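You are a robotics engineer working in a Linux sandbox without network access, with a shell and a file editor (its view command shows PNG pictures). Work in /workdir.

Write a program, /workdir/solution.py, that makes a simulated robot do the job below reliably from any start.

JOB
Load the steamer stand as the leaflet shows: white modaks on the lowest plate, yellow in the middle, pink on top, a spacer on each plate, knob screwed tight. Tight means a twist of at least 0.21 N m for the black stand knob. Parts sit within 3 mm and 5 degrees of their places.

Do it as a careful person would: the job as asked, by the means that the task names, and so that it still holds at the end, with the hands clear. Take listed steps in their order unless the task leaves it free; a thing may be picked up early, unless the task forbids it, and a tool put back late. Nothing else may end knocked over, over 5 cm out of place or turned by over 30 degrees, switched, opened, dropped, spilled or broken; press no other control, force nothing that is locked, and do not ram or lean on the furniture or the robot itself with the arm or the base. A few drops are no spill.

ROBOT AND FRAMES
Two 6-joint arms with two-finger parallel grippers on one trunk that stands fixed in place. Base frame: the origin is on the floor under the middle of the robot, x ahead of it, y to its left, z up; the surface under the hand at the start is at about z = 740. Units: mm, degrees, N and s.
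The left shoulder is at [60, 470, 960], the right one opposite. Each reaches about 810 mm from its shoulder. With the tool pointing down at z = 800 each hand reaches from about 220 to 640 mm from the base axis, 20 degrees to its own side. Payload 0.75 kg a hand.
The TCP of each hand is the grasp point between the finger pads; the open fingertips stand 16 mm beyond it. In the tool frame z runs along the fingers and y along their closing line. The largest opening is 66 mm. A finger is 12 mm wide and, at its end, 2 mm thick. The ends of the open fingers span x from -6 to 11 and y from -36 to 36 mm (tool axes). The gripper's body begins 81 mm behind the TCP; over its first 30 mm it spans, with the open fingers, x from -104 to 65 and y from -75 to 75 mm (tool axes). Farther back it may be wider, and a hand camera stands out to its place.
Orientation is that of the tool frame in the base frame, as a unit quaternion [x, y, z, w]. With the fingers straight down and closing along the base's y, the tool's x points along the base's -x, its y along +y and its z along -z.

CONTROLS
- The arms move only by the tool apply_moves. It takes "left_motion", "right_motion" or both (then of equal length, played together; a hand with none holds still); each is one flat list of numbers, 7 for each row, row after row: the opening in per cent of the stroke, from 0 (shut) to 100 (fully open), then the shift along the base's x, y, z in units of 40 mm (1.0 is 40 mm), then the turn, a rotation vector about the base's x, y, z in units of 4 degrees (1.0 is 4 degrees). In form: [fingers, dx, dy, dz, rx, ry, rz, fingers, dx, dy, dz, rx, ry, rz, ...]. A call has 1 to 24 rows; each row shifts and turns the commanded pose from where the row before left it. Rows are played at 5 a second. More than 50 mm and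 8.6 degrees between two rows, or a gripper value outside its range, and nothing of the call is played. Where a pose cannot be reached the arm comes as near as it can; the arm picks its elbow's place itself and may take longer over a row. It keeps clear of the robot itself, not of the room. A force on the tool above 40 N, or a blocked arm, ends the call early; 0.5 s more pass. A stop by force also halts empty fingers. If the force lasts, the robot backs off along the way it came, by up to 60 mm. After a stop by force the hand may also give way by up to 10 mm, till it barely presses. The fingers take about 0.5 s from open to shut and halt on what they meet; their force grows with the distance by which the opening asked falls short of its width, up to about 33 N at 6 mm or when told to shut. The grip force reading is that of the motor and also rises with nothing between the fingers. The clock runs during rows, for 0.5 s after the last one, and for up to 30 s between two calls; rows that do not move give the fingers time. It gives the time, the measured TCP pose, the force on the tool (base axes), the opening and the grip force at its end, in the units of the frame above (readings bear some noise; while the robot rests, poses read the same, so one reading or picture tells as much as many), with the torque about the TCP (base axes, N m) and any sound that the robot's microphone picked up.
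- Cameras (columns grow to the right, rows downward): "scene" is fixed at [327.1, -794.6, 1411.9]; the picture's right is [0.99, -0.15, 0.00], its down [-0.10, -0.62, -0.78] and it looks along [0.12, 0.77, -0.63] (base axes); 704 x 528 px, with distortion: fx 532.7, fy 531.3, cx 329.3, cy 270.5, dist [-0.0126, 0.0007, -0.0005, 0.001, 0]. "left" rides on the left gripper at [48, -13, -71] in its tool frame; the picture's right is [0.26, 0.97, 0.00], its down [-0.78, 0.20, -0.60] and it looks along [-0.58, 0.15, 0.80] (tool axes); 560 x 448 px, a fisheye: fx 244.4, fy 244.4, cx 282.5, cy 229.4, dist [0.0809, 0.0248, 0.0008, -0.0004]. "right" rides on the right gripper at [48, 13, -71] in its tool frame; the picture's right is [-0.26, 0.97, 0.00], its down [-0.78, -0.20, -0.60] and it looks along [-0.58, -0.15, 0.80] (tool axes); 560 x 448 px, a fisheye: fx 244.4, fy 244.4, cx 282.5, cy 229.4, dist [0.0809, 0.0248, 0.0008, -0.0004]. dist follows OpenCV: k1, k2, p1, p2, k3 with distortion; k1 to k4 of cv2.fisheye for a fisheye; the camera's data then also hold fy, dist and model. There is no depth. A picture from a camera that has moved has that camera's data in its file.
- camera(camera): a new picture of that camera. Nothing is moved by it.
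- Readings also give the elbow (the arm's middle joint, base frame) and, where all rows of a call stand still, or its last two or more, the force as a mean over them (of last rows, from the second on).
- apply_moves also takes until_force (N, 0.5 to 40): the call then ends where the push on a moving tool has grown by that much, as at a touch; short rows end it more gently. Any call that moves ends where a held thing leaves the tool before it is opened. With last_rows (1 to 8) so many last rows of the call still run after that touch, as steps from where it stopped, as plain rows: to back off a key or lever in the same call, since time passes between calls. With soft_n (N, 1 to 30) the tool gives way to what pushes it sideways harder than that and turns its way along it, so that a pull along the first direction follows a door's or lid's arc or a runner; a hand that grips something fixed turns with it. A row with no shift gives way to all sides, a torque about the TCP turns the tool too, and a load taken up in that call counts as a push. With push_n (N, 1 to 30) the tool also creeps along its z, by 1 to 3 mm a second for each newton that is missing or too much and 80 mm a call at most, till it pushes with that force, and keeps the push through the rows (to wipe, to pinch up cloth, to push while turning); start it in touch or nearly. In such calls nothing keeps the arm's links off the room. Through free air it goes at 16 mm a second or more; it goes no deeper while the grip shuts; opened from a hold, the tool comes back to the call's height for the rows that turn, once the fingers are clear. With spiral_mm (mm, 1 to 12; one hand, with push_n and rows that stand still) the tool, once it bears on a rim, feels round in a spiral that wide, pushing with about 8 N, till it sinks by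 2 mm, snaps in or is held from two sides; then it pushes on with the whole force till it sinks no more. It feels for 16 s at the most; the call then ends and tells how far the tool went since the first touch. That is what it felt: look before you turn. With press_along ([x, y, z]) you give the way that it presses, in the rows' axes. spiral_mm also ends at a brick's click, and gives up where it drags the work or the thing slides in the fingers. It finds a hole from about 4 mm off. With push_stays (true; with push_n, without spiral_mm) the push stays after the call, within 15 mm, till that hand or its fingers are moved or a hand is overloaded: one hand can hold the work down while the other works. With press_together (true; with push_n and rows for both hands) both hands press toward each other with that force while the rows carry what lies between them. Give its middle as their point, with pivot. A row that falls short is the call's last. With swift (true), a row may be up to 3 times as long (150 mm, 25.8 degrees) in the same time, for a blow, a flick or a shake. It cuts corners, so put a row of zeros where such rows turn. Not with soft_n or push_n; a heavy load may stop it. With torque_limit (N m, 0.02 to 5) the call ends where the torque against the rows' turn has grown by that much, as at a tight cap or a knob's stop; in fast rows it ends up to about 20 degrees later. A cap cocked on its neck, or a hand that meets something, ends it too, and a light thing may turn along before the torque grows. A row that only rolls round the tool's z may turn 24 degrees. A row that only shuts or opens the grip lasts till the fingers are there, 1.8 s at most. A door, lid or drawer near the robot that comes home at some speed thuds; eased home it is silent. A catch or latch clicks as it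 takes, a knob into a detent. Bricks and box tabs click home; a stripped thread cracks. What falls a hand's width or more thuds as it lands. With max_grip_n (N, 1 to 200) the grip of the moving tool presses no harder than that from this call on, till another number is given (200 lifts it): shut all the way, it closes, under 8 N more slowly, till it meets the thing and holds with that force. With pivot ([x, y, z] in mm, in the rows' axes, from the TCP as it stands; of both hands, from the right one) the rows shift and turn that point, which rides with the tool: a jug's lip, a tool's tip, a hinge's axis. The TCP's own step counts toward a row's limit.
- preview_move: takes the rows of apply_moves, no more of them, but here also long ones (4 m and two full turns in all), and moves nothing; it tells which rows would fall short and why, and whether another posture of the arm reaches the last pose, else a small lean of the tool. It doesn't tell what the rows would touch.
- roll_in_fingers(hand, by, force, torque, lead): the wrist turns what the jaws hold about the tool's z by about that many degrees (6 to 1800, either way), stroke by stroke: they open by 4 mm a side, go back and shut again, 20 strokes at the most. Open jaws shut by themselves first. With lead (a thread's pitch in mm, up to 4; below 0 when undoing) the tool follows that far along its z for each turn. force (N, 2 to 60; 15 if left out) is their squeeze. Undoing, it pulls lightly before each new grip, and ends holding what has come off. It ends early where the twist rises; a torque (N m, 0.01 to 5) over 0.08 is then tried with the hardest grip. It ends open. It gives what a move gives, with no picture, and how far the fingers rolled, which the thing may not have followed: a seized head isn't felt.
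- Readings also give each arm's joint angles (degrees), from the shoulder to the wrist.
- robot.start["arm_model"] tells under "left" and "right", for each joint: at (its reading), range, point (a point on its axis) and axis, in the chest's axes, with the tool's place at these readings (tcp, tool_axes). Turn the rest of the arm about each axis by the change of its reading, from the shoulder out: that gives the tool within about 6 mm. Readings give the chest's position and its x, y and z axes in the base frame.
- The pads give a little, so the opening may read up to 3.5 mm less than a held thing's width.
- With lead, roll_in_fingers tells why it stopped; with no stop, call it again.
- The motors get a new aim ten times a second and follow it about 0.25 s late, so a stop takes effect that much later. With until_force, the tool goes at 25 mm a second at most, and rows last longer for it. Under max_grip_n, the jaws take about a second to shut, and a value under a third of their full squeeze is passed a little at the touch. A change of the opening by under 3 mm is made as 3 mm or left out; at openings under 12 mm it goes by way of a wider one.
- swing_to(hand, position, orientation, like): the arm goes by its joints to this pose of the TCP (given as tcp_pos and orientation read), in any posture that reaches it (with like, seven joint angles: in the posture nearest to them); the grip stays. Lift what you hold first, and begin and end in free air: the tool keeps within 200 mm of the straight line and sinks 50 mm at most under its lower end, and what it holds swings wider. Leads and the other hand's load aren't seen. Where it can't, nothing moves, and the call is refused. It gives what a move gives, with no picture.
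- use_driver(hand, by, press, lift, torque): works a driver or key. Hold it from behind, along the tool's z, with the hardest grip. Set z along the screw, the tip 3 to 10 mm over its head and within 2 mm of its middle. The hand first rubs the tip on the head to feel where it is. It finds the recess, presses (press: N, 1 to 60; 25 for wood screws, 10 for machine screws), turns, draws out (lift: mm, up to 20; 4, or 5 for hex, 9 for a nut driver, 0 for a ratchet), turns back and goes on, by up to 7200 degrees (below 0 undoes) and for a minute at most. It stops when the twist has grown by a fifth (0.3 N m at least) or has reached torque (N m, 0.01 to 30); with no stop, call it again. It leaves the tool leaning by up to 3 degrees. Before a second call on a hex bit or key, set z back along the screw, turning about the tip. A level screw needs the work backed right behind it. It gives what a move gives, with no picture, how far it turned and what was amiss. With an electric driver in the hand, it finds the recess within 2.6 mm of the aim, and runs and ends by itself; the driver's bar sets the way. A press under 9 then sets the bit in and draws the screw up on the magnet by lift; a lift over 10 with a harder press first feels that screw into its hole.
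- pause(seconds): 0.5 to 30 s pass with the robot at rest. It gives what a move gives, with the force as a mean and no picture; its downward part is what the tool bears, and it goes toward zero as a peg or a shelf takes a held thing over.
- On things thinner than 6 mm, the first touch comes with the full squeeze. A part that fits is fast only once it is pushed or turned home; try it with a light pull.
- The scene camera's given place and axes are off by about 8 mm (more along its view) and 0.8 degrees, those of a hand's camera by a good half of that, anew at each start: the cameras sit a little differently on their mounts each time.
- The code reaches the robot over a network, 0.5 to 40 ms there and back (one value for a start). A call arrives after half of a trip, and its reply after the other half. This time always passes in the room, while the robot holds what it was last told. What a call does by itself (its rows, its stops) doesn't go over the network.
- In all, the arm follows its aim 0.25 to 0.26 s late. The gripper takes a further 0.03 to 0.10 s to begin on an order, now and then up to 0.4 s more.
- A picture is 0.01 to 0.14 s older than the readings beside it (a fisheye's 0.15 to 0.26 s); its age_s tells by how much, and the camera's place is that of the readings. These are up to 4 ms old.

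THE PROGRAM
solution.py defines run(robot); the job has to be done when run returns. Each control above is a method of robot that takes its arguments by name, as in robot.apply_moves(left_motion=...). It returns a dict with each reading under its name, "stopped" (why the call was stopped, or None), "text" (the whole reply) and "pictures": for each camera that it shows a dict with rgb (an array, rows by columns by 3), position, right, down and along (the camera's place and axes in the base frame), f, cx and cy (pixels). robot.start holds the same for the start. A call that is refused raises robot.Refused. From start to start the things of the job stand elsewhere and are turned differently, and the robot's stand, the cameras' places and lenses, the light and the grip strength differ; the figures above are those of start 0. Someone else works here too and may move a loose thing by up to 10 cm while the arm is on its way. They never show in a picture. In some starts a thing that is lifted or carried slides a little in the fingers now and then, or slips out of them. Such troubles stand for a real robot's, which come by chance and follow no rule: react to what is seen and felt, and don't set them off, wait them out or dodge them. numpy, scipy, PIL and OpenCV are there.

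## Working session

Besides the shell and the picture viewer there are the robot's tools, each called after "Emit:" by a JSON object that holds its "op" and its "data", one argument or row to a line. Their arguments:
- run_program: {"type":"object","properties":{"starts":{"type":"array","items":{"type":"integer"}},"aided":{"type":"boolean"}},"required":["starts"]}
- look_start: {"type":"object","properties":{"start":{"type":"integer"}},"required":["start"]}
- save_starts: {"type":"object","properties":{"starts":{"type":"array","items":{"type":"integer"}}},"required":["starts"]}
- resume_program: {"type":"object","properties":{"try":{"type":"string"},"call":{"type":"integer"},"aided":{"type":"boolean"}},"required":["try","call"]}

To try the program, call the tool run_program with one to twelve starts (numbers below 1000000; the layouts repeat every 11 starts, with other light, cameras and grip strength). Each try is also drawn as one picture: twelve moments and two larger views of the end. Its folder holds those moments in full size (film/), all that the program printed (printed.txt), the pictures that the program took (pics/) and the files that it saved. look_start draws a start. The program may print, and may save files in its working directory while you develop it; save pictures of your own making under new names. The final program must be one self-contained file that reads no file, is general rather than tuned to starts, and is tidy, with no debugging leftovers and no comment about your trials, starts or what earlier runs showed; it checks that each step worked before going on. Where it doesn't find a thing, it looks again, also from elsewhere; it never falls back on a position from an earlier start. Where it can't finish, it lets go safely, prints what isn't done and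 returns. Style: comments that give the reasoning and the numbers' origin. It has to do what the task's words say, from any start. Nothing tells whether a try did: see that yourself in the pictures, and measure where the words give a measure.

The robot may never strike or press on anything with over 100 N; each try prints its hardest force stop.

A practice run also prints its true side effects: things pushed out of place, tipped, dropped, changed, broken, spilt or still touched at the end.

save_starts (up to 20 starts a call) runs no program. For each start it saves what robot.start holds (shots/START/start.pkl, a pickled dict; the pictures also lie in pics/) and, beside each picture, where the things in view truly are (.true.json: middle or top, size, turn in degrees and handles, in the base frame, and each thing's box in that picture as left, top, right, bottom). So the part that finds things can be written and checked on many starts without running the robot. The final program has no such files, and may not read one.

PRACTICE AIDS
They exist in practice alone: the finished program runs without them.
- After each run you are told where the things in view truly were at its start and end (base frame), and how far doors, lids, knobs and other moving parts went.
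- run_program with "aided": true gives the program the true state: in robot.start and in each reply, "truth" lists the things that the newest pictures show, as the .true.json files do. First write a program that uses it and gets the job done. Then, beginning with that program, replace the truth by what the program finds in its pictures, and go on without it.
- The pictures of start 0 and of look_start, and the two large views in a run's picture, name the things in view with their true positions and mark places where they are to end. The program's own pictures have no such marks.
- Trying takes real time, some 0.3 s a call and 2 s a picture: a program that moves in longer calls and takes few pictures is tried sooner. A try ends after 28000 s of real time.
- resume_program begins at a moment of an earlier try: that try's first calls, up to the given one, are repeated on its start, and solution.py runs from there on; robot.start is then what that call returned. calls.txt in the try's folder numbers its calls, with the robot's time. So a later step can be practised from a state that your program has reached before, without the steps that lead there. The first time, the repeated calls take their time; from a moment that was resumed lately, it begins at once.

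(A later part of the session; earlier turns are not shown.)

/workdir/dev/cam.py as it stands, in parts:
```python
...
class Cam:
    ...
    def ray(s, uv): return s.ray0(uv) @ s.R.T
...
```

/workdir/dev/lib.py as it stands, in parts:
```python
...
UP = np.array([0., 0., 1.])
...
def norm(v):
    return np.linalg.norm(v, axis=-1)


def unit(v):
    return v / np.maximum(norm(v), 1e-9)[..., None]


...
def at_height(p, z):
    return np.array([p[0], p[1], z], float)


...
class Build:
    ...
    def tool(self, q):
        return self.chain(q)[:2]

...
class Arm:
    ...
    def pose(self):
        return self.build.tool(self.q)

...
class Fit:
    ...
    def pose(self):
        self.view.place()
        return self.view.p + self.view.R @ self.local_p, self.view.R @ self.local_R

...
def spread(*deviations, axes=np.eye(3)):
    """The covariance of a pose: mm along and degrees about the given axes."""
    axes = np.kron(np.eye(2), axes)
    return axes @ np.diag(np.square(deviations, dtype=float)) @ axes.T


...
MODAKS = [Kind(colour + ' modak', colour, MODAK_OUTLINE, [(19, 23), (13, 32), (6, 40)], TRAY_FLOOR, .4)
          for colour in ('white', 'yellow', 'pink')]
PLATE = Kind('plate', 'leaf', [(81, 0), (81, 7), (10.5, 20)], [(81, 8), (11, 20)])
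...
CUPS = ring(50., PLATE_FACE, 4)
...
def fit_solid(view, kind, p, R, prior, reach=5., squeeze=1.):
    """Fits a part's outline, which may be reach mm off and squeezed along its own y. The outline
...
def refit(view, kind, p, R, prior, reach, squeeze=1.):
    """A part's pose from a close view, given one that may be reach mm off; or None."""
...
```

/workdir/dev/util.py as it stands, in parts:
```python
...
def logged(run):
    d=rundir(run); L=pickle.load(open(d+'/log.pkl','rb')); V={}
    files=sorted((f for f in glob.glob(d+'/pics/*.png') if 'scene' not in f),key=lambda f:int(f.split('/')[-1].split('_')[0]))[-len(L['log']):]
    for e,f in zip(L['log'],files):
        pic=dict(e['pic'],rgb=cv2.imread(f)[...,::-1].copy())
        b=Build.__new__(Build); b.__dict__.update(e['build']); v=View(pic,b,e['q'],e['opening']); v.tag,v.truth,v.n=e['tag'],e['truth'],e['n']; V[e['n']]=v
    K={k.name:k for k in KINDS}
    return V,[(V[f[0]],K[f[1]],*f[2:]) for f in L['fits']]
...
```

View /workdir/v/m.png

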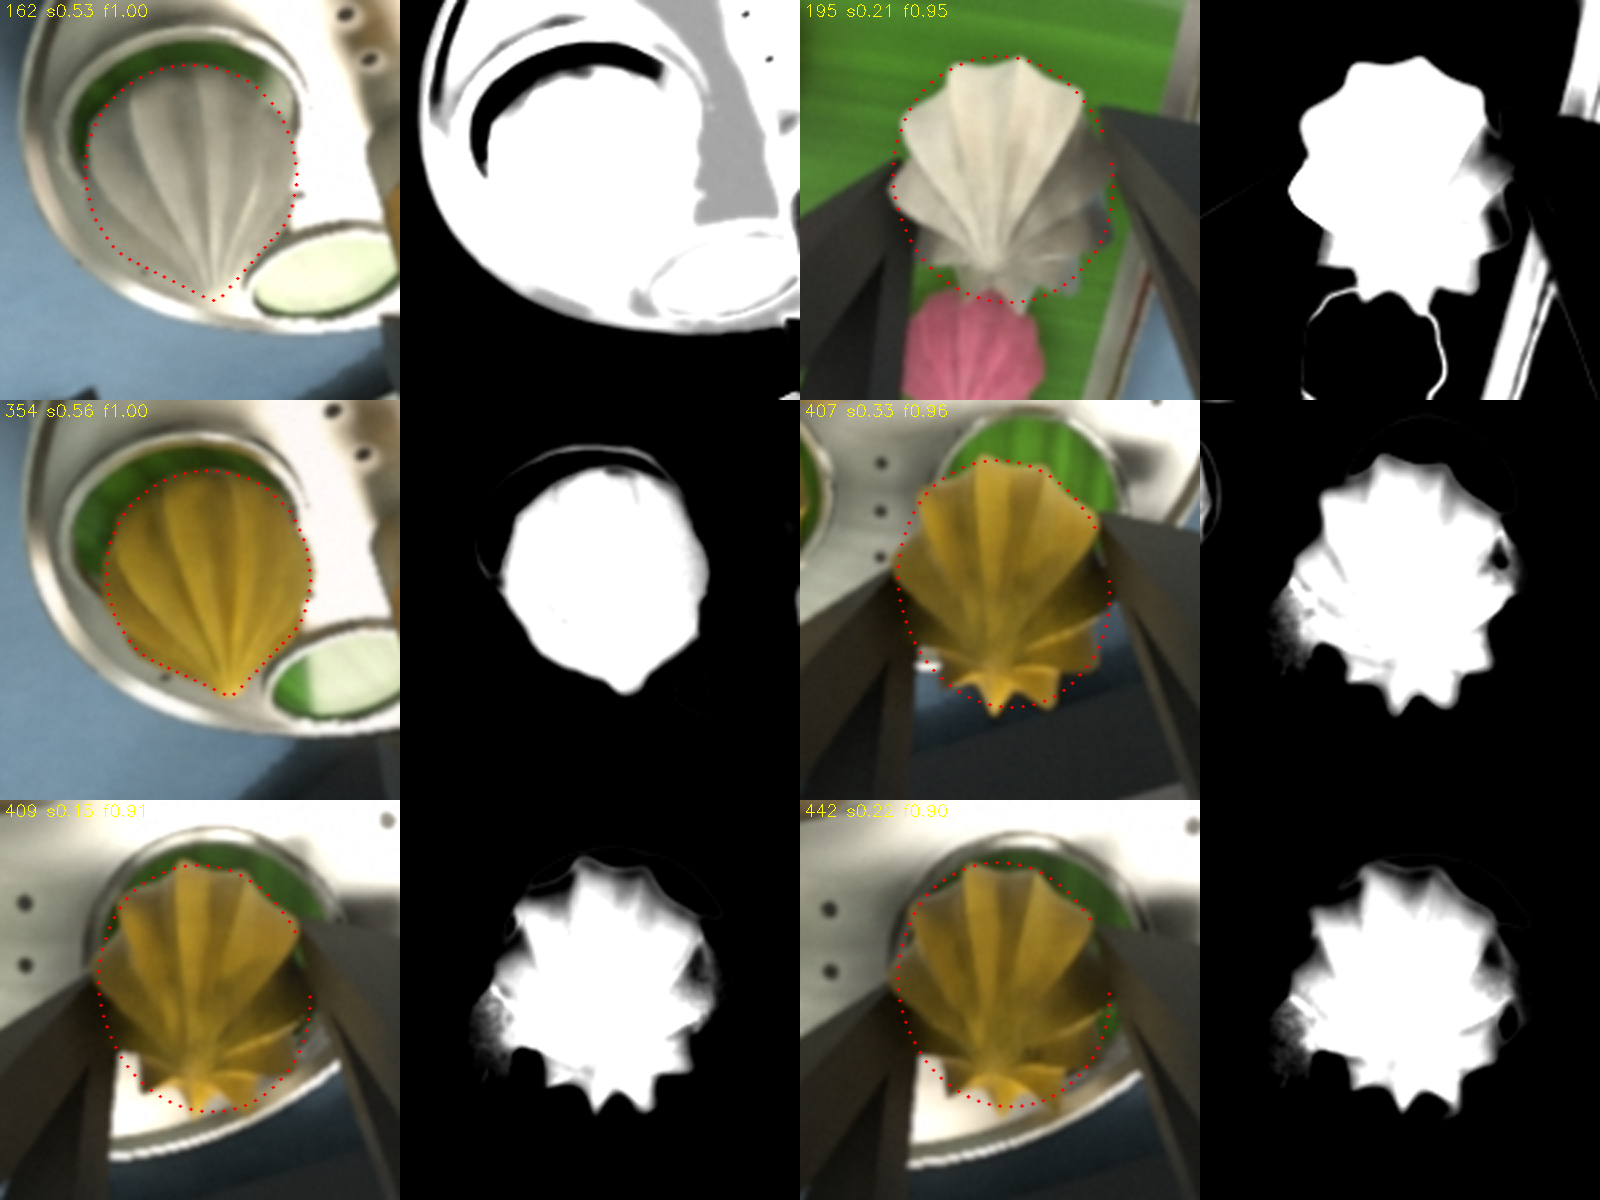

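```bash
cd /workdir/dev; cat > t35.py <<'E'
# every view of a plate with modaks on it: their offsets from the cups in the plate's frame
from util import *
import lib
def cases(run):
    V,F=logged(run); out=[]; placed=[]
    for v,kind,p,R,prior,reach,tag in F:
        if kind is PLATE and 'see_plate' in tag:
            f=refit(v,kind,p,R,prior,reach)
            if not f: continue
            cur=(v,*f.pose()); 
            for k,cup,z in placed:
                if abs(z-p[2])<10: out.append((*cur,k,cup))
        if kind in MODAKS and tag.startswith('carry_modak'):
            cup=int(norm((p-cur[1])@cur[2]-CUPS).argmin()); placed.append((kind,cup,cur[1][2])); out.append((*cur,kind,cup))
    return out
def measure(C,dz=0,show=False):
    res={}
    for v,P,Q,kind,cup in C:
        p=P+Q@(CUPS[cup]+dz*UP); ray=unit(p+15*UP-v.p)
        held=v.build.tool(v.q)[0]
        f=fit_solid(v,kind,p,Q,spread(3,3,.2,.3,.3,.3),6)
        if not f or f.seen<.9 or f.fill<.9: continue
        e=(f.pose()[0]-p)@Q; r=unit(at_height(ray@Q,0))
        res.setdefault((kind.name,cup),[]).append((v.n,np.degrees(np.arccos(-ray[2])),norm(p-v.p),e[:2],r[:2],f.share))
    return res
if __name__=='__main__':
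    C=cases(sys.argv[1]); res=measure(C)
    for k,L in res.items():
        m=np.median([x[3] for x in L],0); print(k,m)
        for n,a,d,e,r,s in L: print('    %d ang %.0f dist %.0f'%(n,a,d),e,'along %.2f across %.2f share %.2f'%((e-m)@r,(e-m)@[-r[1],r[0]],s))
E
python3 t35.py 020_start0
```

```text
('white modak', 2) [ 0.16 -1.64]
    162 ang 49 dist 134 [-1.12  0.63] along -2.56 across -0.45 share 0.53
    175 ang 32 dist 169 [ 0.65 -1.81] along -0.51 across 0.10 share 0.42
    184 ang 32 dist 170 [ 0.44 -1.64] along -0.28 across -0.04 share 0.42
    225 ang 15 dist 161 [ 0.16 -1.71] along 0.06 across 0.05 share 0.50
    233 ang 14 dist 161 [ 0.05 -1.09] along -0.37 across -0.42 share 0.52
('white modak', 3) [0.54 0.34]
    184 ang 20 dist 156 [ 0.59 -0.02] along 0.24 across 0.28 share 0.36
    225 ang 31 dist 177 [-0.06  0.35] along -0.19 across -0.56 share 0.62
    233 ang 30 dist 178 [-0.48  0.34] along -0.34 across -0.96 share 0.45
    245 ang 30 dist 171 [0.54 0.39] along -0.04 across -0.01 share 0.45
    252 ang 31 dist 169 [0.6 0.1] along 0.23 across 0.09 share 0.36
('white modak', 1) [-0.31  0.67]
    233 ang 14 dist 161 [-0.31  0.67] along 0.00 across 0.00 share 0.50
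('white modak', 0) [-0.1   0.41]
    252 ang 21 dist 157 [-0.1   0.41] along 0.00 across 0.00 share 0.44
('yellow modak', 2) [3.87 0.05]
    354 ang 47 dist 139 [1.98 0.66] along -1.04 across -1.69 share 0.56
    387 ang 48 dist 193 [ 2.83 -1.25] along 1.65 across 0.26 share 0.42
    389 ang 59 dist 166 [4.53 0.97] along -1.10 across -0.22 share 0.44
    395 ang 47 dist 194 [3.87 0.21] along -0.11 across -0.12 share 0.37
    407 ang 30 dist 177 [ 4.83 -0.31] along -0.81 across 0.63 share 0.41
    440 ang 30 dist 179 [ 3.85 -0.25] along 0.11 across 0.28 share 0.41
    473 ang 29 dist 178 [4.67 0.05] along -0.76 across 0.24 share 0.39
('yellow modak', 3) [0.84 0.21]
    375 ang 27 dist 155 [0.78 0.2 ] along 0.04 across -0.05 share 0.47
    407 ang 30 dist 176 [1.49 0.36] along -0.38 across 0.55 share 0.52
    440 ang 29 dist 177 [0.51 0.22] along 0.11 across -0.31 share 0.48
    473 ang 29 dist 177 [0.9  0.06] along 0.12 across 0.11 share 0.56
('yellow modak', 1) [-1.14 -1.87]
    395 ang 26 dist 154 [-0.73 -0.53] along -1.18 across -0.77 share 0.45
    407 ang 15 dist 162 [-1.13 -1.96] along -0.07 across 0.06 share 0.33
    440 ang 15 dist 163 [-1.25 -1.78] along 0.15 across 0.01 share 0.33
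    473 ang 14 dist 163 [-1.15 -2.52] along -0.43 across 0.48 share 0.27
```

```bash
cd /workdir && ls && ls src dev runs && cat build.sh && wc -l src/*.py && cat src/a_geom.py src/b_arm.py
```

```text
build.sh
dev
pics
runs
shots
solution.py
src
start0
v
dev:
arm0.py
ba.pkl
box1.py
cal1.py
cal1.txt
cal2.py
cal6.pkl
cal8.pkl
calx0.pkl
calx6.pkl
calx8.pkl
cam.py
e1.py
e10.py
e2.py
e3.py
e4.py
e5.py
e6.py
e7.py
e8.py
e9.py
ev.pkl
geo1.py
grip1.py
jlib.py
kin.py
layouts.py
lib.py
lib_old.py
mkstate.py
mont.py
plate0.py
sag1.py
sag2.py
sag3.py
st9.py
t1.py
t10.py
t11.py
t12.py
t13.py
t14.py
t15.py
t16.py
t17.py
t18.py
t19.py
t2.py
t20.py
t21.py
t22.py
t23.py
t24.py
t25.py
t26.py
t27.py
t28.py
t29.py
t3.py
t30.py
t31.py
t32.py
t33.py
t34.py
t35.py
t4.py
t5.py
t6.py
t7.py
t8.py
t9.py
util.py
xlib.py
xp.py
z_dev.py

runs:
002_start6
003_start0
004_start0
004_start6
005_start0
006_start0
007_start6
007_start8
008_start0
009_start0
010_start0
011_start0
012_start0
013_start0
013_start1
013_start5
014_start0
014_start1
014_start5
015_start0
016_start0
017_start0
018_start0
019_start0
020_start0

src:
a_geom.py
b_arm.py
c_view.py
d_survey.py
e_plan.py
f_room.py
g_job.py
#!/bin/bash
# usage: build.sh [extra files]  -> solution.py from the library parts plus the extras
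cd /workdir; cat src/[a-y]_*.py > dev/lib.py; cat dev/lib.py "$@" > solution.py; python3 -c "import ast;ast.parse(open('solution.py').read())"
  203 src/a_geom.py
  167 src/b_arm.py
  413 src/c_view.py
   94 src/d_survey.py
  120 src/e_plan.py
  159 src/f_room.py
  393 src/g_job.py
 1549 total
import functools
import heapq
import itertools
import time

import cv2
import numpy as np
from scipy.linalg import block_diag
from scipy.ndimage import map_coordinates
from scipy.spatial.transform import Rotation

DEG = np.pi / 180
UP = np.array([0., 0., 1.])
TABLE = 740.


class Trouble(Exception):
    """A step that cannot be finished; the text says why."""


# ---------------------------------------------------------------- geometry

def rx(a):
    c, s = np.cos(a * DEG), np.sin(a * DEG)
    return np.array([[1, 0, 0], [0, c, -s], [0, s, c]])


def ry(a):
    c, s = np.cos(a * DEG), np.sin(a * DEG)
    return np.array([[c, 0, s], [0, 1, 0], [-s, 0, c]])


def rz(a):
    c, s = np.cos(a * DEG), np.sin(a * DEG)
    return np.array([[c, -s, 0], [s, c, 0], [0, 0, 1]])


def turn(vector):
    """The matrix of a rotation vector in degrees."""
    return cv2.Rodrigues(np.asarray(vector, float) * DEG)[0]


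def rotvec(R):
    return Rotation.from_matrix(R).as_rotvec(degrees=True)


def skew(v):
    return np.array([[0, -v[2], v[1]], [v[2], 0, -v[0]], [-v[1], v[0], 0]])


def norm(v):
    return np.linalg.norm(v, axis=-1)


def unit(v):
    return v / np.maximum(norm(v), 1e-9)[..., None]


def wrap(angle, period=360.):
    return (angle + period / 2) % period - period / 2


def bearing(v):
    return np.arctan2(v[1], v[0]) / DEG


def toward(heading):
    return rz(heading)[:, 0]


def lean(R):
    """How far a thing's axis is off the vertical, in degrees."""
    return np.arccos(np.clip(R[2, 2], -1, 1)) / DEG


def at_height(p, z):
    return np.array([p[0], p[1], z], float)


def pointing(heading, tilt, roll=0.):
    """Tool orientation: fingers down, their tips swung out by tilt toward heading."""
    return rz(heading) @ ry(180 - tilt) @ rz(roll)


def ring(radius, z, n):
    a = np.arange(n) * 2 * np.pi / n
    return np.column_stack([radius * np.cos(a), radius * np.sin(a), np.full(n, float(z))])


# -------------------------------------------------------------- kinematics
# Link lengths and ranges are those of robot.start["arm_model"]. The left arm's
# first, fourth and sixth joints count the other way round.

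SHOULDER = {'left': np.array([60., 470., 960.]), 'right': np.array([60., -470., 960.])}
JOINT_SIGN = {'left': np.array([-1, 1, 1, -1, 1, -1.]), 'right': np.ones(6)}
UPPER_ARM, FOREARM, HAND = np.array([59.55, 0., 300.]), 300., 199.8
WRIST_TO_TOOL = np.array([[0, 0, 1], [0, 1, 0], [-1, 0, 0.]])
JOINT_LOW = np.array([-175, -104, 2, -175, -105, -175.])
JOINT_HIGH = np.array([175, 70, 178, 175, 126, 175.])


def chain(side, q):
    """TCP, tool axes, and a point and the axis of each joint, for an ideal arm."""
    R1 = rz(q[0])
    R2 = R1 @ ry(q[1])
    R3 = R2 @ ry(q[2] - 90)
    R4 = R3 @ rx(q[3])
    R5 = R4 @ ry(q[4])
    shoulder = SHOULDER[side]
    elbow = shoulder + R2 @ UPPER_ARM
    wrist = elbow + R3[:, 0] * FOREARM
    return (wrist + R5[:, 0] * HAND, R5 @ rx(q[5]) @ WRIST_TO_TOOL,
            np.array([shoulder, shoulder, elbow, wrist, wrist, wrist]),
            np.array([UP, R1[:, 1], R1[:, 1], R3[:, 0], R4[:, 1], R5[:, 0]]))


def jacobian(points, axes, at):
    """Shift of the point at (mm) and turn (degrees) for a degree about each axis."""
    return np.vstack([np.cross(axes, at - points).T * DEG, axes.T])


def ideal_joints(side, p, R):
    """Joint angles of an ideal arm for a tool pose, elbow up and wrist bent down; or None."""
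    w = p - R[:, 2] * HAND - SHOULDER[side]
    upper = norm(UPPER_ARM)
    c = (w @ w - upper ** 2 - FOREARM ** 2) / (2 * upper * FOREARM)
    if abs(c) > 1:
        return None
    bend, crank = np.arccos(c), np.arctan2(UPPER_ARM[0], UPPER_ARM[2])
    rise = np.arctan2(FOREARM * np.sin(bend), upper + FOREARM * c)
    q1, q2, q3 = bearing(w), (np.arctan2(norm(w[:2]), w[2]) - rise - crank) / DEG, (bend + crank) / DEG
    M = (rz(q1) @ ry(q2 + q3 - 90)).T @ R @ WRIST_TO_TOOL.T
    return np.array([q1, q2, q3, np.arctan2(M[1, 0], -M[2, 0]) / DEG,
                     np.arccos(np.clip(M[0, 0], -1, 1)) / DEG, np.arctan2(M[0, 1], M[0, 2]) / DEG])


def read_joints(side, reply):
    """Joint readings come in tenths of a degree; the TCP and elbow readings sharpen them."""
    q = np.array(reply[side + '_joint angles'])[[0, 1, 3, 4, 5, 6]] * JOINT_SIGN[side]
    p, R, points, axes = chain(side, q)
    J = jacobian(points, axes, p)
    read_R = Rotation.from_quat(reply[side + '_orientation']).as_matrix()
    rows = [J[:3] / .1, J[3:] / .05, jacobian(points, axes, points[2])[:3] * [1, 1, 0, 0, 0, 0] / .1,
            np.eye(6) / .035]
    gaps = [(reply[side + '_tcp_pos'] - p) / .1, rotvec(read_R @ R.T) / .05,
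            (reply[side + '_elbow'] - points[2]) / .1, np.zeros(6)]
    return q + np.linalg.lstsq(np.vstack(rows), np.concatenate(gaps), rcond=None)[0]


class Build:
    """One arm as it really is: x holds the zero errors of its six joints, the shift and tilt of
    its mount, and the shift and turn of its camera on the hand."""

    # Spread of these errors: the hand lies 2 to 6 degrees and a centimetre or two off its
    # readings, the camera about 5 mm and half a degree off its given place.
    SPREAD = np.array([1.5, 1.5, 2, 3, 3, 3, 10, 10, 8, .4, .4, 4, 4, 4, .5, .5, .5])

    def __init__(self, side, start):
        self.side = side
        self.x = np.zeros(len(self.SPREAD))
        p, R = chain(side, read_joints(side, start))[:2]
        picture = start['pictures'][side]
        self.lens_p = (picture['position'] - p) @ R
        self.lens_R = R.T @ picture_axes(picture)

    def base(self):
        tilt = turn([*self.x[9:11], 0])
        return SHOULDER[self.side] + self.x[6:9] - tilt @ SHOULDER[self.side], tilt

    def chain(self, q):
        p, R, points, axes = chain(self.side, q + self.x[:6])
        shift, tilt = self.base()
        return tilt @ p + shift, tilt @ R, points @ tilt.T + shift, axes @ tilt.T

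    def tool(self, q):
        return self.chain(q)[:2]

    def joints(self, p, R):
        """The readings at which the tool truly has this pose, or None."""
        shift, tilt = self.base()
        q = ideal_joints(self.side, (p - shift) @ tilt, tilt.T @ R)
        return None if q is None else q - self.x[:6]

    def lens(self):
        """The camera's pose in the tool frame."""
        return self.lens_p + self.x[11:14], turn(self.x[14:17]) @ self.lens_R

    def camera(self, q):
        """The camera's pose in the room, and how it shifts and turns with each entry of x."""
        p, R, points, axes = self.chain(q)
        lens_p, lens_R = self.lens()
        eye = p + R @ lens_p
        J = np.zeros((6, len(self.x)))
        J[:, :6] = jacobian(points, axes, eye)
        J[:3, 6:9] = np.eye(3)
        J[:, 9:11] = jacobian(points[:2], np.eye(3)[:2], eye)
        J[:3, 11:14] = J[3:, 14:17] = R
        return eye, R @ lens_R, J


def picture_axes(picture):
    axes = np.column_stack([picture['right'], picture['down'], picture['along']])
    return Rotation.from_matrix(axes).as_matrix()


# ------------------------------------------------------------ moving an arm

class Arm:
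    """Moves one arm to true poses in spite of its soft joints and their friction.

    A joint moves only once its command leads it by the friction's dead band, on top of the sag
    under gravity. So each joint's command leads in the way it has to go, and at the end of a
    move falls back to the middle of the band, where the joint stays put.
    """

    BAND = np.array([.25, .7, .4, .16, .16, .28])      # degrees of lag in a slow move
    SCATTER = np.array([.1, .12, .25, .17, .17, .2])   # how far from its aim a joint then stops
    STROKE = 66.

    def __init__(self, robot, side):
        self.robot, self.side = robot, side
        self.build = Build(side, robot.start)
        self.grip = 100.
        self.payload = 0.
        # The part in the fingers, its pose in the tool frame, and where and how it was taken.
        self.held = self.hold = self.origin = None
        self.bias = np.zeros(6)
        self.command, self.adrift = None, True
        self.note(robot.start)

    def note(self, reply):
        self.reply = reply
        self.q = read_joints(self.side, reply)
        self.opening = reply[self.side + '_opening']
        return reply

    def pose(self):
        return self.build.tool(self.q)

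    def sag(self, q):
        """Degrees that each joint hangs below its command: lever arms times stiffness."""
        p, _, points, axes = chain(self.side, q)
        elbow, wrist, tip = (np.cross(at - points, -UP) @ axes.T for at in (points[2], points[3], p))
        own = np.array([0, 2.2 * elbow[1, 1] + 1.43 * tip[1, 1], 1.95 * wrist[2, 2],
                        2.4 * tip[3, 3], 2.4 * tip[4, 4], 0])
        return (own + self.payload * np.array([0, 2.2, 3, 8, 8, 0]) * np.diag(tip)) / 1000 - self.bias

    def anchor(self):
        """Rows are steps from a commanded pose that is never reported: set it outright."""
        self.command, self.adrift = chain(self.side, self.q - self.sag(self.q))[:2], False
        self.note(self.robot.swing_to(
            hand=self.side, position=self.command[0].tolist(),
            orientation=Rotation.from_matrix(self.command[1]).as_quat().tolist()))

    def play(self, commands, grips=None, **options):
        """Sends joint commands as rows; gives the reason if the robot stopped them."""
        grips = [self.grip] * len(commands) if grips is None else grips
        for first in range(0, len(commands), 24):
            rows = []
            for q, grip in zip(commands[first:first + 24], grips[first:]):
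                p, R = chain(self.side, q)[:2]
                rows += [grip, *((p - self.command[0]) / 40), *(rotvec(R @ self.command[1].T) / 4)]
                self.command = p, R
            reply = self.note(self.robot.apply_moves(
                **{self.side + '_motion': [float(v) for v in rows]}, **options))
            if reply['stopped']:
                self.command, self.adrift = chain(self.side, self.q)[:2], True
                return reply['stopped']
        return None

    def follow(self, path, free=True, **options):
        """Leads the joints along a path of readings, one a row. In free air the miss at its end
        is due to the sag alone, and is learned."""
        start, commands, lead = self.q, [], np.zeros(6)
        for before, q in zip([start, *path], path):
            lead = np.where(np.abs(q - before) > 1e-3, np.sign(q - before), lead)
            commands.append(q - self.sag(q) + lead * self.BAND)
        commands += [commands[-1]] * 2 + [path[-1] - self.sag(path[-1])]
        stopped = self.play(commands, **options)
        if stopped:
            raise Trouble(f'the {self.side} arm was stopped: {stopped}')
        if free and not self.adrift:
            self.bias += .3 * np.abs(lead) * np.clip(path[-1] - self.q, -.6, .6)

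    def joints(self, p, R):
        q = self.build.joints(p, R)
        if q is None or np.any(q < JOINT_LOW) or np.any(q > JOINT_HIGH):
            raise Trouble(f'the {self.side} arm cannot reach {np.round(p)}')
        return q

    def paced(self, waypoints, speed):
        """Rows along joint waypoints, speeding up and slowing down gently. A row makes at most
        speed mm and a fifth as many degrees, which leaves room for the lead within its limits."""
        waypoints = np.array(waypoints)
        poses = [chain(self.side, q)[:2] for q in waypoints]
        steps = [max(norm(b[0] - a[0]), 5 * norm(rotvec(b[1] @ a[1].T)), 2.5 * np.abs(v - u).max(), 1e-6)
                 for a, b, u, v in zip(poses, poses[1:], waypoints, waypoints[1:])]
        length = np.r_[0, np.cumsum(steps)]
        n = int(np.ceil(length[-1] / speed)) + (4 if length[-1] > 4 else 0)
        rate = np.minimum(np.minimum(np.arange(1, n + 1), np.arange(n, 0, -1) - .5), 3.5)
        marks = np.cumsum(rate) / rate.sum() * length[-1]
        return list(np.column_stack([np.interp(marks, length, joint) for joint in waypoints.T]))

    def line(self, p, R=None, speed=25., free=True, **options):
        """Moves the TCP in a straight line."""
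        p0, R0 = self.pose()
        swing = np.zeros(3) if R is None else rotvec(R @ R0.T)
        n = int(max(norm(p - p0) / 10, norm(swing) / 3)) + 1
        way = [self.joints(p0 + (p - p0) * k / n, turn(swing * k / n) @ R0) for k in range(1, n + 1)]
        self.follow(self.paced([self.q, *way], speed), free, **options)

    def sweep(self, way, speed=30.):
        """Moves by the joints through the waypoints; for free air only."""
        fine = [q for a, b in zip(way, way[1:]) for q in np.linspace(a, b, int(np.abs(b - a).max() / 4) + 2)[1:]]
        self.follow(self.paced([self.q, *fine], speed))

    def miss(self, p, R, point=np.zeros(3)):
        """How far a point of the tool and the tool's axes are from their places at pose p, R."""
        now_p, now_R = self.pose()
        return np.r_[p + R @ point - now_p - now_R @ point, rotvec(R @ now_R.T)]

    def nudge(self, p, R, tolerance, point=np.zeros(3), free=True):
        """One small step toward a pose. Each joint that moves adds its scatter, so only the
        set of joints moves that promises the least miss."""
        scale = 1 / np.array(tolerance, float)[[0, 0, 1, 2, 2, 3]]
        now_p, now_R, points, axes = self.build.chain(self.q)
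        J = jacobian(points, axes, now_p + now_R @ point) * scale[:, None]
        miss, options = self.miss(p, R, point) * scale, []
        for used in itertools.product([0., 1.], repeat=6):
            A = J * used
            step = np.linalg.solve(A.T @ A + .02 * np.eye(6), A.T @ miss)
            options.append((np.sum((miss - A @ step) ** 2) + .5 * np.sum((A * self.SCATTER) ** 2), step))
        step = min(options[1:], key=lambda option: option[0])[1]
        n = int(norm((J @ step / scale)[:3]) / 2) + 1
        self.follow([self.q + step * k / n for k in range(1, n + 1)], free)

    def settle(self, p, R, tolerance=(.7, 1.5, 1., 2.), point=np.zeros(3), tries=8):
        """Nudges till the miss is within tolerance: mm across, mm in height, degrees of lean,
        degrees about the vertical."""
        for left in range(tries, -1, -1):
            miss = self.miss(p, R, point)
            if np.all(np.array([norm(miss[:2]), abs(miss[2]), norm(miss[3:5]), abs(miss[5])]) < tolerance):
                return True
            if left:
                self.nudge(p, R, tolerance, point)
        return False

    def sink(self, depth, wiggle=0.):
        """Goes down by the shoulder alone, so that no other joint adds its scatter. A wiggle of
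        so many mm, once round in eight rows, keeps the swing and the elbow from sticking, so that
        a funnel can steer the hand."""
        p, _, points, axes = self.build.chain(self.q)
        J, n = jacobian(points, axes, p), 16 if wiggle else int(abs(depth) / 1.5) + 1
        share = np.arange(1, n + 1) / n
        path = np.tile(self.q, (n, 1))
        path[:, 0] += wiggle * np.sin(4 * np.pi * share) / norm(J[:2, 0])
        path[:, 1] -= depth * share / J[2, 1]
        path[:, 2] += wiggle * np.cos(4 * np.pi * share) * (share < 1) / norm(J[:3, 2])
        self.follow(list(path), False)

    def look(self):
        """A picture is a quarter of a second old, so the arm first comes to rest."""
        time.sleep(.4)
        return View(self.robot.camera(camera=self.side)['pictures'][self.side], self.build, self.q, self.opening)

    def fingers(self, width, rows=4, **options):
        """Opens or shuts to this width in mm while the arm rests."""
        self.grip = float(np.clip(100 * width / self.STROKE, 0, 100))
        self.play([self.q - self.sag(self.q)] * rows, **options)
        return self.opening
```

```bash
cd /workdir && cat src/g_job.py
```

```text
# ------------------------------------------------------------------- the job

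class Grip:
    """How a part is taken: the place on its axis at height waist comes to the point pad of the
    tool, with the jaws that far open; shut with that force, they then read about width."""

    def __init__(self, waist, pad, opening, width, weight, force=200):
        self.waist, self.pad = waist * UP, np.array(pad, float)
        self.opening, self.width, self.weight, self.force = opening, width, weight, force

    def tcp(self, p, R):
        return p + self.waist - R @ self.pad


# Hub and spacer are gripped from the side, at a slant that leaves the rod free above them. The
# knob has to lie on the tool's axis to be turned. A modak dents from 7 N on; it is taken
# by its belly and in the middle of the pads, lest they squeeze it out.
SLANT = 52.
GRIPS = {PLATE: Grip(14, (5.9, 0, 7.1), 38, 21, .1), SPACER: Grip(15, (5.9, 0, 7.1), 40, 21, .06),
         KNOB: Grip(11, (0, 0, 10), 50, 32, .02),
         **{kind: Grip(14.5, (2.5, 0, 8), 54, 33, .03, 5) for kind in MODAKS}}

# Where both arms reach all they need to: the left one the rod's top, upright, and the right one
# the far cups, which it does best when they lie to both sides of its line to the rod.
WORKPLACE = np.array([310., -8., TABLE])
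CUP_YAW = bearing(WORKPLACE - SHOULDER['right']) + 50
HOVER = 48.    # a carried part clears the modaks' tips
NARROW = 47.   # the jaws' opening round a modak between its neighbours on a plate


def from_segment(p, a, b):
    return norm((p - a - np.clip((p - a) @ (b - a) / max((b - a) @ (b - a), 1), 0, 1) * (b - a))[:2])


class Job(Room):

    def ways(self, arm, kind, p, tilts, headings=range(0, 360, 10), rise=HOVER, without=(), opening=None):
        """(hardship, heading, tilt) of each workable way to hold a part at p, the easiest first."""
        grip, found = GRIPS[kind], []
        shape, columns = hand_shape(arm.side, opening or grip.opening), self.columns(*without)
        for heading, tilt in itertools.product(headings, tilts):
            R = pointing(heading, tilt)
            cost = hardship(arm, grip.tcp(p, R), R, rise, shape, columns)
            if cost < 1:
                found.append((cost + .02 * abs(wrap(heading - bearing(p - SHOULDER[arm.side]))) / 90, heading, tilt))
        return sorted(found)

    def side_ways(self, thing):
        """The hub grips best on its flats, which lie every 30 degrees from between the cups."""
        headings = bearing(thing.R[:, 0]) + np.arange(15, 375, 30 if thing.kind is PLATE else 10)
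        return self.ways(self.left, thing.kind, thing.p, [0 if thing.kind is KNOB else SLANT], headings,
                         without=[thing])

    # ---- taking and setting down

    def sight(self, arm, thing, off):
        """Looks at a part that stands within off mm of where it is thought to be."""
        view = arm.look()
        fit = refit(view, thing.kind, thing.p, thing.R, spread(off, off, 1.5, .5, .5, 3), off + 3)
        if not fit:
            raise Trouble(f'the {thing.kind.name} is not where it was')
        thing.p, thing.R = fit.pose()
        return view

    def check_hold(self, arm, off=1.):
        """Measures how the part lies in the fingers now."""
        view, (p, R), kind = arm.look(), arm.pose(), arm.held.kind
        fit = refit(view, kind, p + R @ arm.hold[0], R @ arm.hold[1], spread(off, .3, off, 1, 2, 2, axes=R), 6,
                    min(arm.opening / 37, 1) if kind in MODAKS else 1)
        if not fit or arm.opening < GRIPS[kind].width - 6:
            raise Trouble(f'the {kind.name} is not in the fingers as it should be')
        arm.hold = fit.in_tool()
        return view

    def holding(self, arm, p, R):
        """The tool pose near R at which the held part stands upright at p."""
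        R = turn(np.cross(R @ arm.hold[1][:, 2], UP) / DEG) @ R
        return p - R @ arm.hold[0], R

    def take(self, arm, thing, R):
        grip = GRIPS[thing.kind]
        arm.fingers(grip.opening if thing in self.loose else NARROW, 3, max_grip_n=200)
        self.go(arm, grip.tcp(thing.p, R) + HOVER * UP, R)
        self.sight(arm, thing, 6)
        arm.line(grip.tcp(thing.p, R) + 5 * UP, R, 15)
        for _ in range(3):
            arm.settle(grip.tcp(thing.p, R), R, (1.2, 1.2, 1.2, 2.5), grip.pad, 4)
            self.sight(arm, thing, 1.5)
            miss = arm.miss(grip.tcp(thing.p, R), R, grip.pad)
            if norm(miss[:2]) < 2 and abs(miss[2]) < 2:
                break
        else:
            raise Trouble(f'the hand does not get to the {thing.kind.name}')
        if abs(arm.fingers(0, 7, max_grip_n=grip.force) - grip.width) > 5:
            raise Trouble(f'the fingers did not shut on the {thing.kind.name}')
        p, R = arm.pose()
        if thing.kind is not PLATE:
            thing.R = rz(bearing(R[:, 1]) - 90)
        arm.held, arm.hold, arm.payload = thing, ((thing.p - p) @ R * [1, 0, 1], R.T @ thing.R), grip.weight
        arm.origin = thing.p, R, self.loose if thing in self.loose else self.loaded
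        arm.origin[2].remove(thing)
        arm.line(p + HOVER * UP, R, 15)
        self.check_hold(arm)

    def let_go(self, arm, where, opening):
        thing, (p, R) = arm.held, arm.pose()
        thing.p, thing.R = p + R @ arm.hold[0], R @ arm.hold[1]
        where.append(thing)
        arm.held, arm.payload = None, 0.
        arm.fingers(opening, 5)
        return thing

    def free_place(self, arm, kind, near, keep_clear):
        """The bare place on the table that is nearest to near and easy to reach."""
        places = [np.array([x, y, TABLE]) for x in range(300, 760, 20) for y in range(-560, 580, 20)]
        for p in sorted(places, key=lambda p: norm(p - near)):
            if (norm((p - SHOULDER[arm.side])[:2]) < 640 and keep_clear(p, kind)
                    and all(norm((p - other.p)[:2]) > kind.radius + other.kind.radius + 14 for other in self.loose)):
                rim = p + ring(kind.radius + 8, 0, 24)
                bare = np.any([view.shows(rim) & (sample(view.colours['table'], view.project(rim)) > .5)
                               for view in self.overviews], 0)
                if np.all(bare | (norm((rim - near)[:, :2]) < kind.radius + 15)):
                    yield p

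    def set_aside(self, arm, near, keep_clear):
        kind = arm.held.kind
        for p in self.free_place(arm, kind, near, keep_clear):
            ways = self.ways(arm, kind, p, [0 if kind is KNOB else SLANT])
            if ways and ways[0][0] < .3:
                break
        else:
            raise Trouble(f'there is no free place for the {kind.name}')
        self.set_down(arm, p, pointing(*ways[0][1:]), self.loose)

    def set_down(self, arm, p, R, where):
        self.go(arm, *self.holding(arm, p + HOVER * UP, R), 15)
        arm.line(*self.holding(arm, p + 4 * UP, R), 15)
        arm.sink((arm.pose()[0] - self.holding(arm, p, R)[0])[2] + 1)
        thing = self.let_go(arm, where, GRIPS[arm.held.kind].opening)
        arm.line(arm.pose()[0] + HOVER * UP)
        self.sight(arm, thing, 3)

    def recover(self):
        """After a mishap: puts back what is still held, draws the hands clear and looks round."""
        for arm in self.arms:
            if arm.pose()[0][2] > self.OVERVIEW_HEIGHT - 15 and not arm.held:
                continue
            if arm.held and arm.fingers(0, 3) < GRIPS[arm.held.kind].width - 6:
                arm.held, arm.payload = None, 0.
            if not arm.held:
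                arm.fingers(max(arm.opening + 10, 47))
            p = arm.pose()[0]
            on_rod = any(norm((p - stand.p)[:2]) < 15 for stand in self.all(STAND))
            arm.line(at_height(p, max(p[2] + 20, ROD_TOP + 50)) if on_rod else p + 40 * UP, speed=10, free=False)
            if arm.held:
                self.set_down(arm, *arm.origin)
            self.search(arm)
            self.park(arm)

    # ---- the stand

    def bring_stand(self):
        """Clears its way, then slides the stand by its rod to where both arms reach it."""
        arm, stand = self.right, self.find(self.right, STAND)[0]

        def keep_clear(p, kind):
            return (from_segment(p, stand.p, WORKPLACE) > STAND.radius + kind.radius + 12
                    and norm((p - WORKPLACE)[:2]) > PLATE.radius + kind.radius + 25)

        for thing in [thing for thing in self.loose if thing.kind in (PLATE, SPACER, KNOB)]:
            if not keep_clear(thing.p, thing.kind):
                ways, was = self.side_ways(thing), thing.p
                if not ways:
                    raise Trouble(f'the {thing.kind.name} is out of reach')
                self.take(self.left, thing, pointing(*ways[0][1:]))
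                self.set_aside(self.left, was, keep_clear)
                self.park(self.left)

        def pose(p, swing, back=0.):
            heading = bearing(p - SHOULDER['right']) + swing
            return at_height(p, BOSS_TOP + 32) - (back + 2) * toward(heading), pointing(heading, SLANT)

        shape, columns = hand_shape('right', 66), self.columns(stand)
        swing = min(range(-60, 61, 5), key=lambda swing: max(
            hardship(arm, *pose(p, swing, back), 0, shape, columns)
            for p in np.linspace(stand.p, WORKPLACE, 6) for back in (0, 50)))
        arm.fingers(66, 3, max_grip_n=200)
        p, R = pose(stand.p, swing, 50)
        self.go(arm, p + 50 * UP, R)
        self.sight(arm, stand, 6)
        arm.line(*pose(stand.p, swing, 50))
        arm.line(*pose(stand.p, swing), 15)
        if abs(arm.fingers(0, 6) - 2 * ROD_RADIUS) > 3:
            raise Trouble('the fingers did not shut on the rod')
        # The hand trails its aim under the foot's friction; what is missing is added next time.
        rod, lead = np.array([-2 * np.cos(SLANT * DEG), 0, 2 * np.sin(SLANT * DEG)]), np.zeros(3)
        for _ in range(4):
            p, R = pose(WORKPLACE + lead, swing)
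            arm.line(p, R, 8, free=False)
            p, R = arm.pose()
            stand.p = at_height(p + R @ rod, TABLE)
            lead = WORKPLACE + lead - stand.p
            if norm(WORKPLACE - stand.p) < 7:
                break
        arm.fingers(66)
        arm.line(pose(stand.p, swing, 50)[0] + 50 * UP)
        self.sight(arm, stand, 6)
        self.park(arm)

    def seat(self):
        """The height at which the next part comes to rest on the rod."""
        return BOSS_TOP + sum(thing.kind.height for thing in self.loaded if thing.kind not in MODAKS)

    def locate_rod(self, R):
        """Where the rod stands, from views to both sides of it with the hand turned as for threading."""
        arm, stand, ahead, sights = self.left, self.all(STAND)[0], unit(at_height(R[:, 2], 0)), []
        for side, back in (35, 10), (0, 10), (-35, 10), (-20, 30), (20, 30):
            self.go(arm, at_height(stand.p, ROD_TOP + 35) + side * np.cross(UP, ahead) - back * ahead, R, 15)
            sights += filter(None, [sight_rod(arm.look(), stand.p, max(self.seat() + 3, ROD_TOP - 80))])
            if len(sights) >= 3:
                normals, offsets = map(np.array, zip(*sights))
                place = np.linalg.lstsq(normals, offsets, rcond=None)[0]
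                if np.abs(normals @ place - offsets).max() < .6:
                    stand.p = at_height(place, TABLE)
                    return stand.p
        raise Trouble('the rod is not where it was')

    def thread(self, kind):
        """Puts a plate or a spacer on the rod."""
        arm, seat, options = self.left, self.seat(), []
        self.find(arm, kind)
        stand = self.find(arm, STAND)[0]
        downs = self.ways(arm, kind, at_height(stand.p, seat), [SLANT], range(0, 360, 5), ROD_TOP + 25 - seat,
                          [stand] + [thing for thing in self.loaded if thing.kind not in MODAKS])
        for thing in self.all(kind):
            for (cost, heading, _), (more, final, _) in itertools.product(self.side_ways(thing), downs):
                askew = wrap(bearing(thing.R[:, 0]) + final - heading - CUP_YAW, 90) if kind is PLATE else 0
                options.append((cost + more + (askew / 12) ** 2 + norm(thing.p - stand.p) / 1000,
                                thing, pointing(heading, SLANT), pointing(final, SLANT)))
        if not options:
            raise Trouble(f'no {kind.name} is within reach')
        _, thing, up, R = min(options, key=lambda option: option[0])
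        rod = self.locate_rod(R)
        self.take(arm, thing, up)

        def at(z):
            return self.holding(arm, at_height(rod, z), R)

        def place():
            p, R = arm.pose()
            return p + R @ arm.hold[0]

        # Pictures tell distances worst along the line of sight, so further tries shift along it.
        self.go(arm, *at(ROD_TOP + 25))
        for shift in 0, 2, -4, 2:
            self.check_hold(arm)
            rod = rod + shift * unit(at_height(R[:, 2], 0))
            arm.line(*at(ROD_TOP + 4), 8)
            arm.settle(*at(ROD_TOP + 3.5), (.5, 1.5, .8, 3), arm.hold[0], 10)
            arm.sink(9)
            for depth, wiggle in (14, .6), (24, 1.5):
                if place()[2] > ROD_TOP - 14:
                    arm.sink(depth, wiggle)
            if place()[2] < ROD_TOP - 14:
                break
            arm.sink(place()[2] - ROD_TOP - 15)
        else:
            raise Trouble(f'the {kind.name} does not go on the rod')
        rod = place()
        arm.line(*at(max(ROD_TOP - 60, seat + 4)), 10, free=False)
        self.check_hold(arm)
        arm.line(*at(seat + 4), 12, free=False)
        arm.sink(place()[2] - seat + 4)
        if place()[2] > seat + 2.5:
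            arm.sink(20, 1.)
        if place()[2] > seat + 2.5:
            raise Trouble(f'the {kind.name} sticks on the rod')
        self.let_go(arm, self.loaded, GRIPS[kind].opening)
        arm.line(arm.pose()[0] - 50 * R[:, 2] + 20 * UP, R)
        self.sight(arm, thing, 2)
        if norm(thing.p - at_height(rod, seat)) > 4:
            raise Trouble(f'the {kind.name} does not sit on the rod')

    # ---- modaks

    def top_plate(self):
        return [thing for thing in self.loaded if thing.kind is PLATE][-1]

    def see_plate(self, view, off):
        """Measures the top plate anew; what lies on it goes along."""
        plate = self.top_plate()
        for off in off, 5:
            fit = refit(view, PLATE, plate.p, plate.R, spread(off, off, off, .7, .7, off), off + 3)
            if fit:
                break
        else:
            raise Trouble('the plate is not where it was')
        p, R = fit.pose()
        for thing in self.loaded[self.loaded.index(plate) + 1:]:
            thing.p = p + R @ ((thing.p - plate.p) @ plate.R)
        plate.p, plate.R = p, R

    def cup_error(self, modak, cup):
        plate = self.top_plate()
        return norm(((modak.p - plate.p) @ plate.R - cup)[:2])

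    def modak_move(self, sources, cup):
        """The best of these modaks to carry to a cup, with the hand's turn at both ends; or None.
        The tilt stays the same, as the modak has to stay upright."""
        arm, plate, options = self.right, self.top_plate(), []
        below = [thing for thing in self.loaded if thing.kind is PLATE or thing.p[2] < plate.p[2]]
        for tilt in -10, 0, 10, 20, 30, 40:
            place = plate.p + plate.R @ cup
            for thing in sources:
                if thing is sources[0] or thing in self.loaded:
                    downs = self.ways(arm, thing.kind, place, [tilt], range(0, 360, 6), HOVER, below + [thing], NARROW)
                opening = NARROW if thing in self.loaded else None
                for up in self.ways(arm, thing.kind, thing.p, [tilt], range(0, 360, 6), HOVER, below + [thing],
                                    opening)[:1] if downs else ():
                    cost = up[0] + downs[0][0] + tilt / 400 - norm(thing.p - SHOULDER['right']) / 2000
                    options.append((cost, thing, pointing(*up[1:]), pointing(*downs[0][1:]), cup))
        return min(options, key=lambda option: option[0])[1:] if options else None

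    def carry_modak(self, thing, up, R, cup):
        arm, plate = self.right, self.top_plate()

        def at(rise):
            return self.holding(arm, plate.p + plate.R @ cup + rise * UP, R)

        self.take(arm, thing, up)
        self.go(arm, *at(HOVER), 15)
        self.see_plate(self.check_hold(arm), 4)
        arm.line(*at(6), 12)
        self.see_plate(self.check_hold(arm), 1.5)
        arm.settle(*at(2.5), (.7, 1.2, 1.5, 3), arm.hold[0], 6)
        arm.nudge(*at(0), (.7, 1.2, 1.5, 3), arm.hold[0], False)
        self.let_go(arm, self.loaded, NARROW)
        arm.line(arm.pose()[0] + HOVER * UP, R, 15)
        view = arm.look()
        self.see_plate(view, 2)
        fit = refit(view, thing.kind, plate.p + plate.R @ cup, plate.R, spread(3, 3, .2, .3, .3, .3), 6)
        if not fit:
            raise Trouble(f'the {thing.kind.name} is not in its cup')
        thing.p, thing.R = fit.pose()
        return (thing.p - plate.p) @ plate.R - cup

    def fill(self, kind):
        """Fills the cups of the top plate, the far ones first, and mends what sits askew. A modak
        that no one grip brings from the tray to a far cup goes by way of a near one."""
        plate = self.top_plate()
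        for _ in range(12):
            placed = [thing for thing in self.loaded if thing.kind is kind]
            cups = sorted(CUPS, key=lambda cup: -norm(plate.p + plate.R @ cup - SHOULDER['right']))
            empty = [cup for cup in cups if all(self.cup_error(thing, cup) > CUP_RADIUS for thing in placed)]
            askew = [(thing, cup) for thing in placed for cup in cups if 2.5 < self.cup_error(thing, cup) < CUP_RADIUS]
            if askew:
                move = self.modak_move([askew[0][0]], askew[0][1])
            elif empty:
                loose = self.find(self.right, kind)
                nearer = [thing for thing in placed if norm(thing.p - SHOULDER['right']) + 20
                          < norm(plate.p + plate.R @ empty[0] - SHOULDER['right'])]
                move = (self.modak_move(loose, empty[0]) or self.modak_move(nearer, empty[0])
                        or self.modak_move(loose, empty[-1]))
            else:
                return
            if not move:
                raise Trouble(f'no {kind.name} is within reach')
            self.carry_modak(*move)
        raise Trouble(f'a {kind.name} does not stay in its place')

    # ---- the knob

    def screw_knob(self):
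        arm, plate = self.left, self.top_plate()
        knob = self.find(arm, KNOB)[0]
        ups = self.side_ways(knob)
        downs = self.ways(arm, KNOB, at_height(plate.p, ROD_TOP), [0], rise=15, without=self.all(STAND) + self.loaded)
        if not ups or not downs:
            raise Trouble('the knob is out of reach')
        self.take(arm, knob, pointing(*ups[0][1:]))
        R = pointing(*downs[0][1:])

        def at(z):
            return self.holding(arm, at_height(plate.p, z), R)

        self.go(arm, *at(ROD_TOP + 15), 12)
        for off in 3, 1:
            self.see_plate(self.check_hold(arm), off)
            arm.line(*at(ROD_TOP + 4), 8)
            arm.settle(*at(ROD_TOP + 3.5), (.4, 1.5, .8, 3), arm.hold[0], 14)
        checkpoint(self, 100)
```

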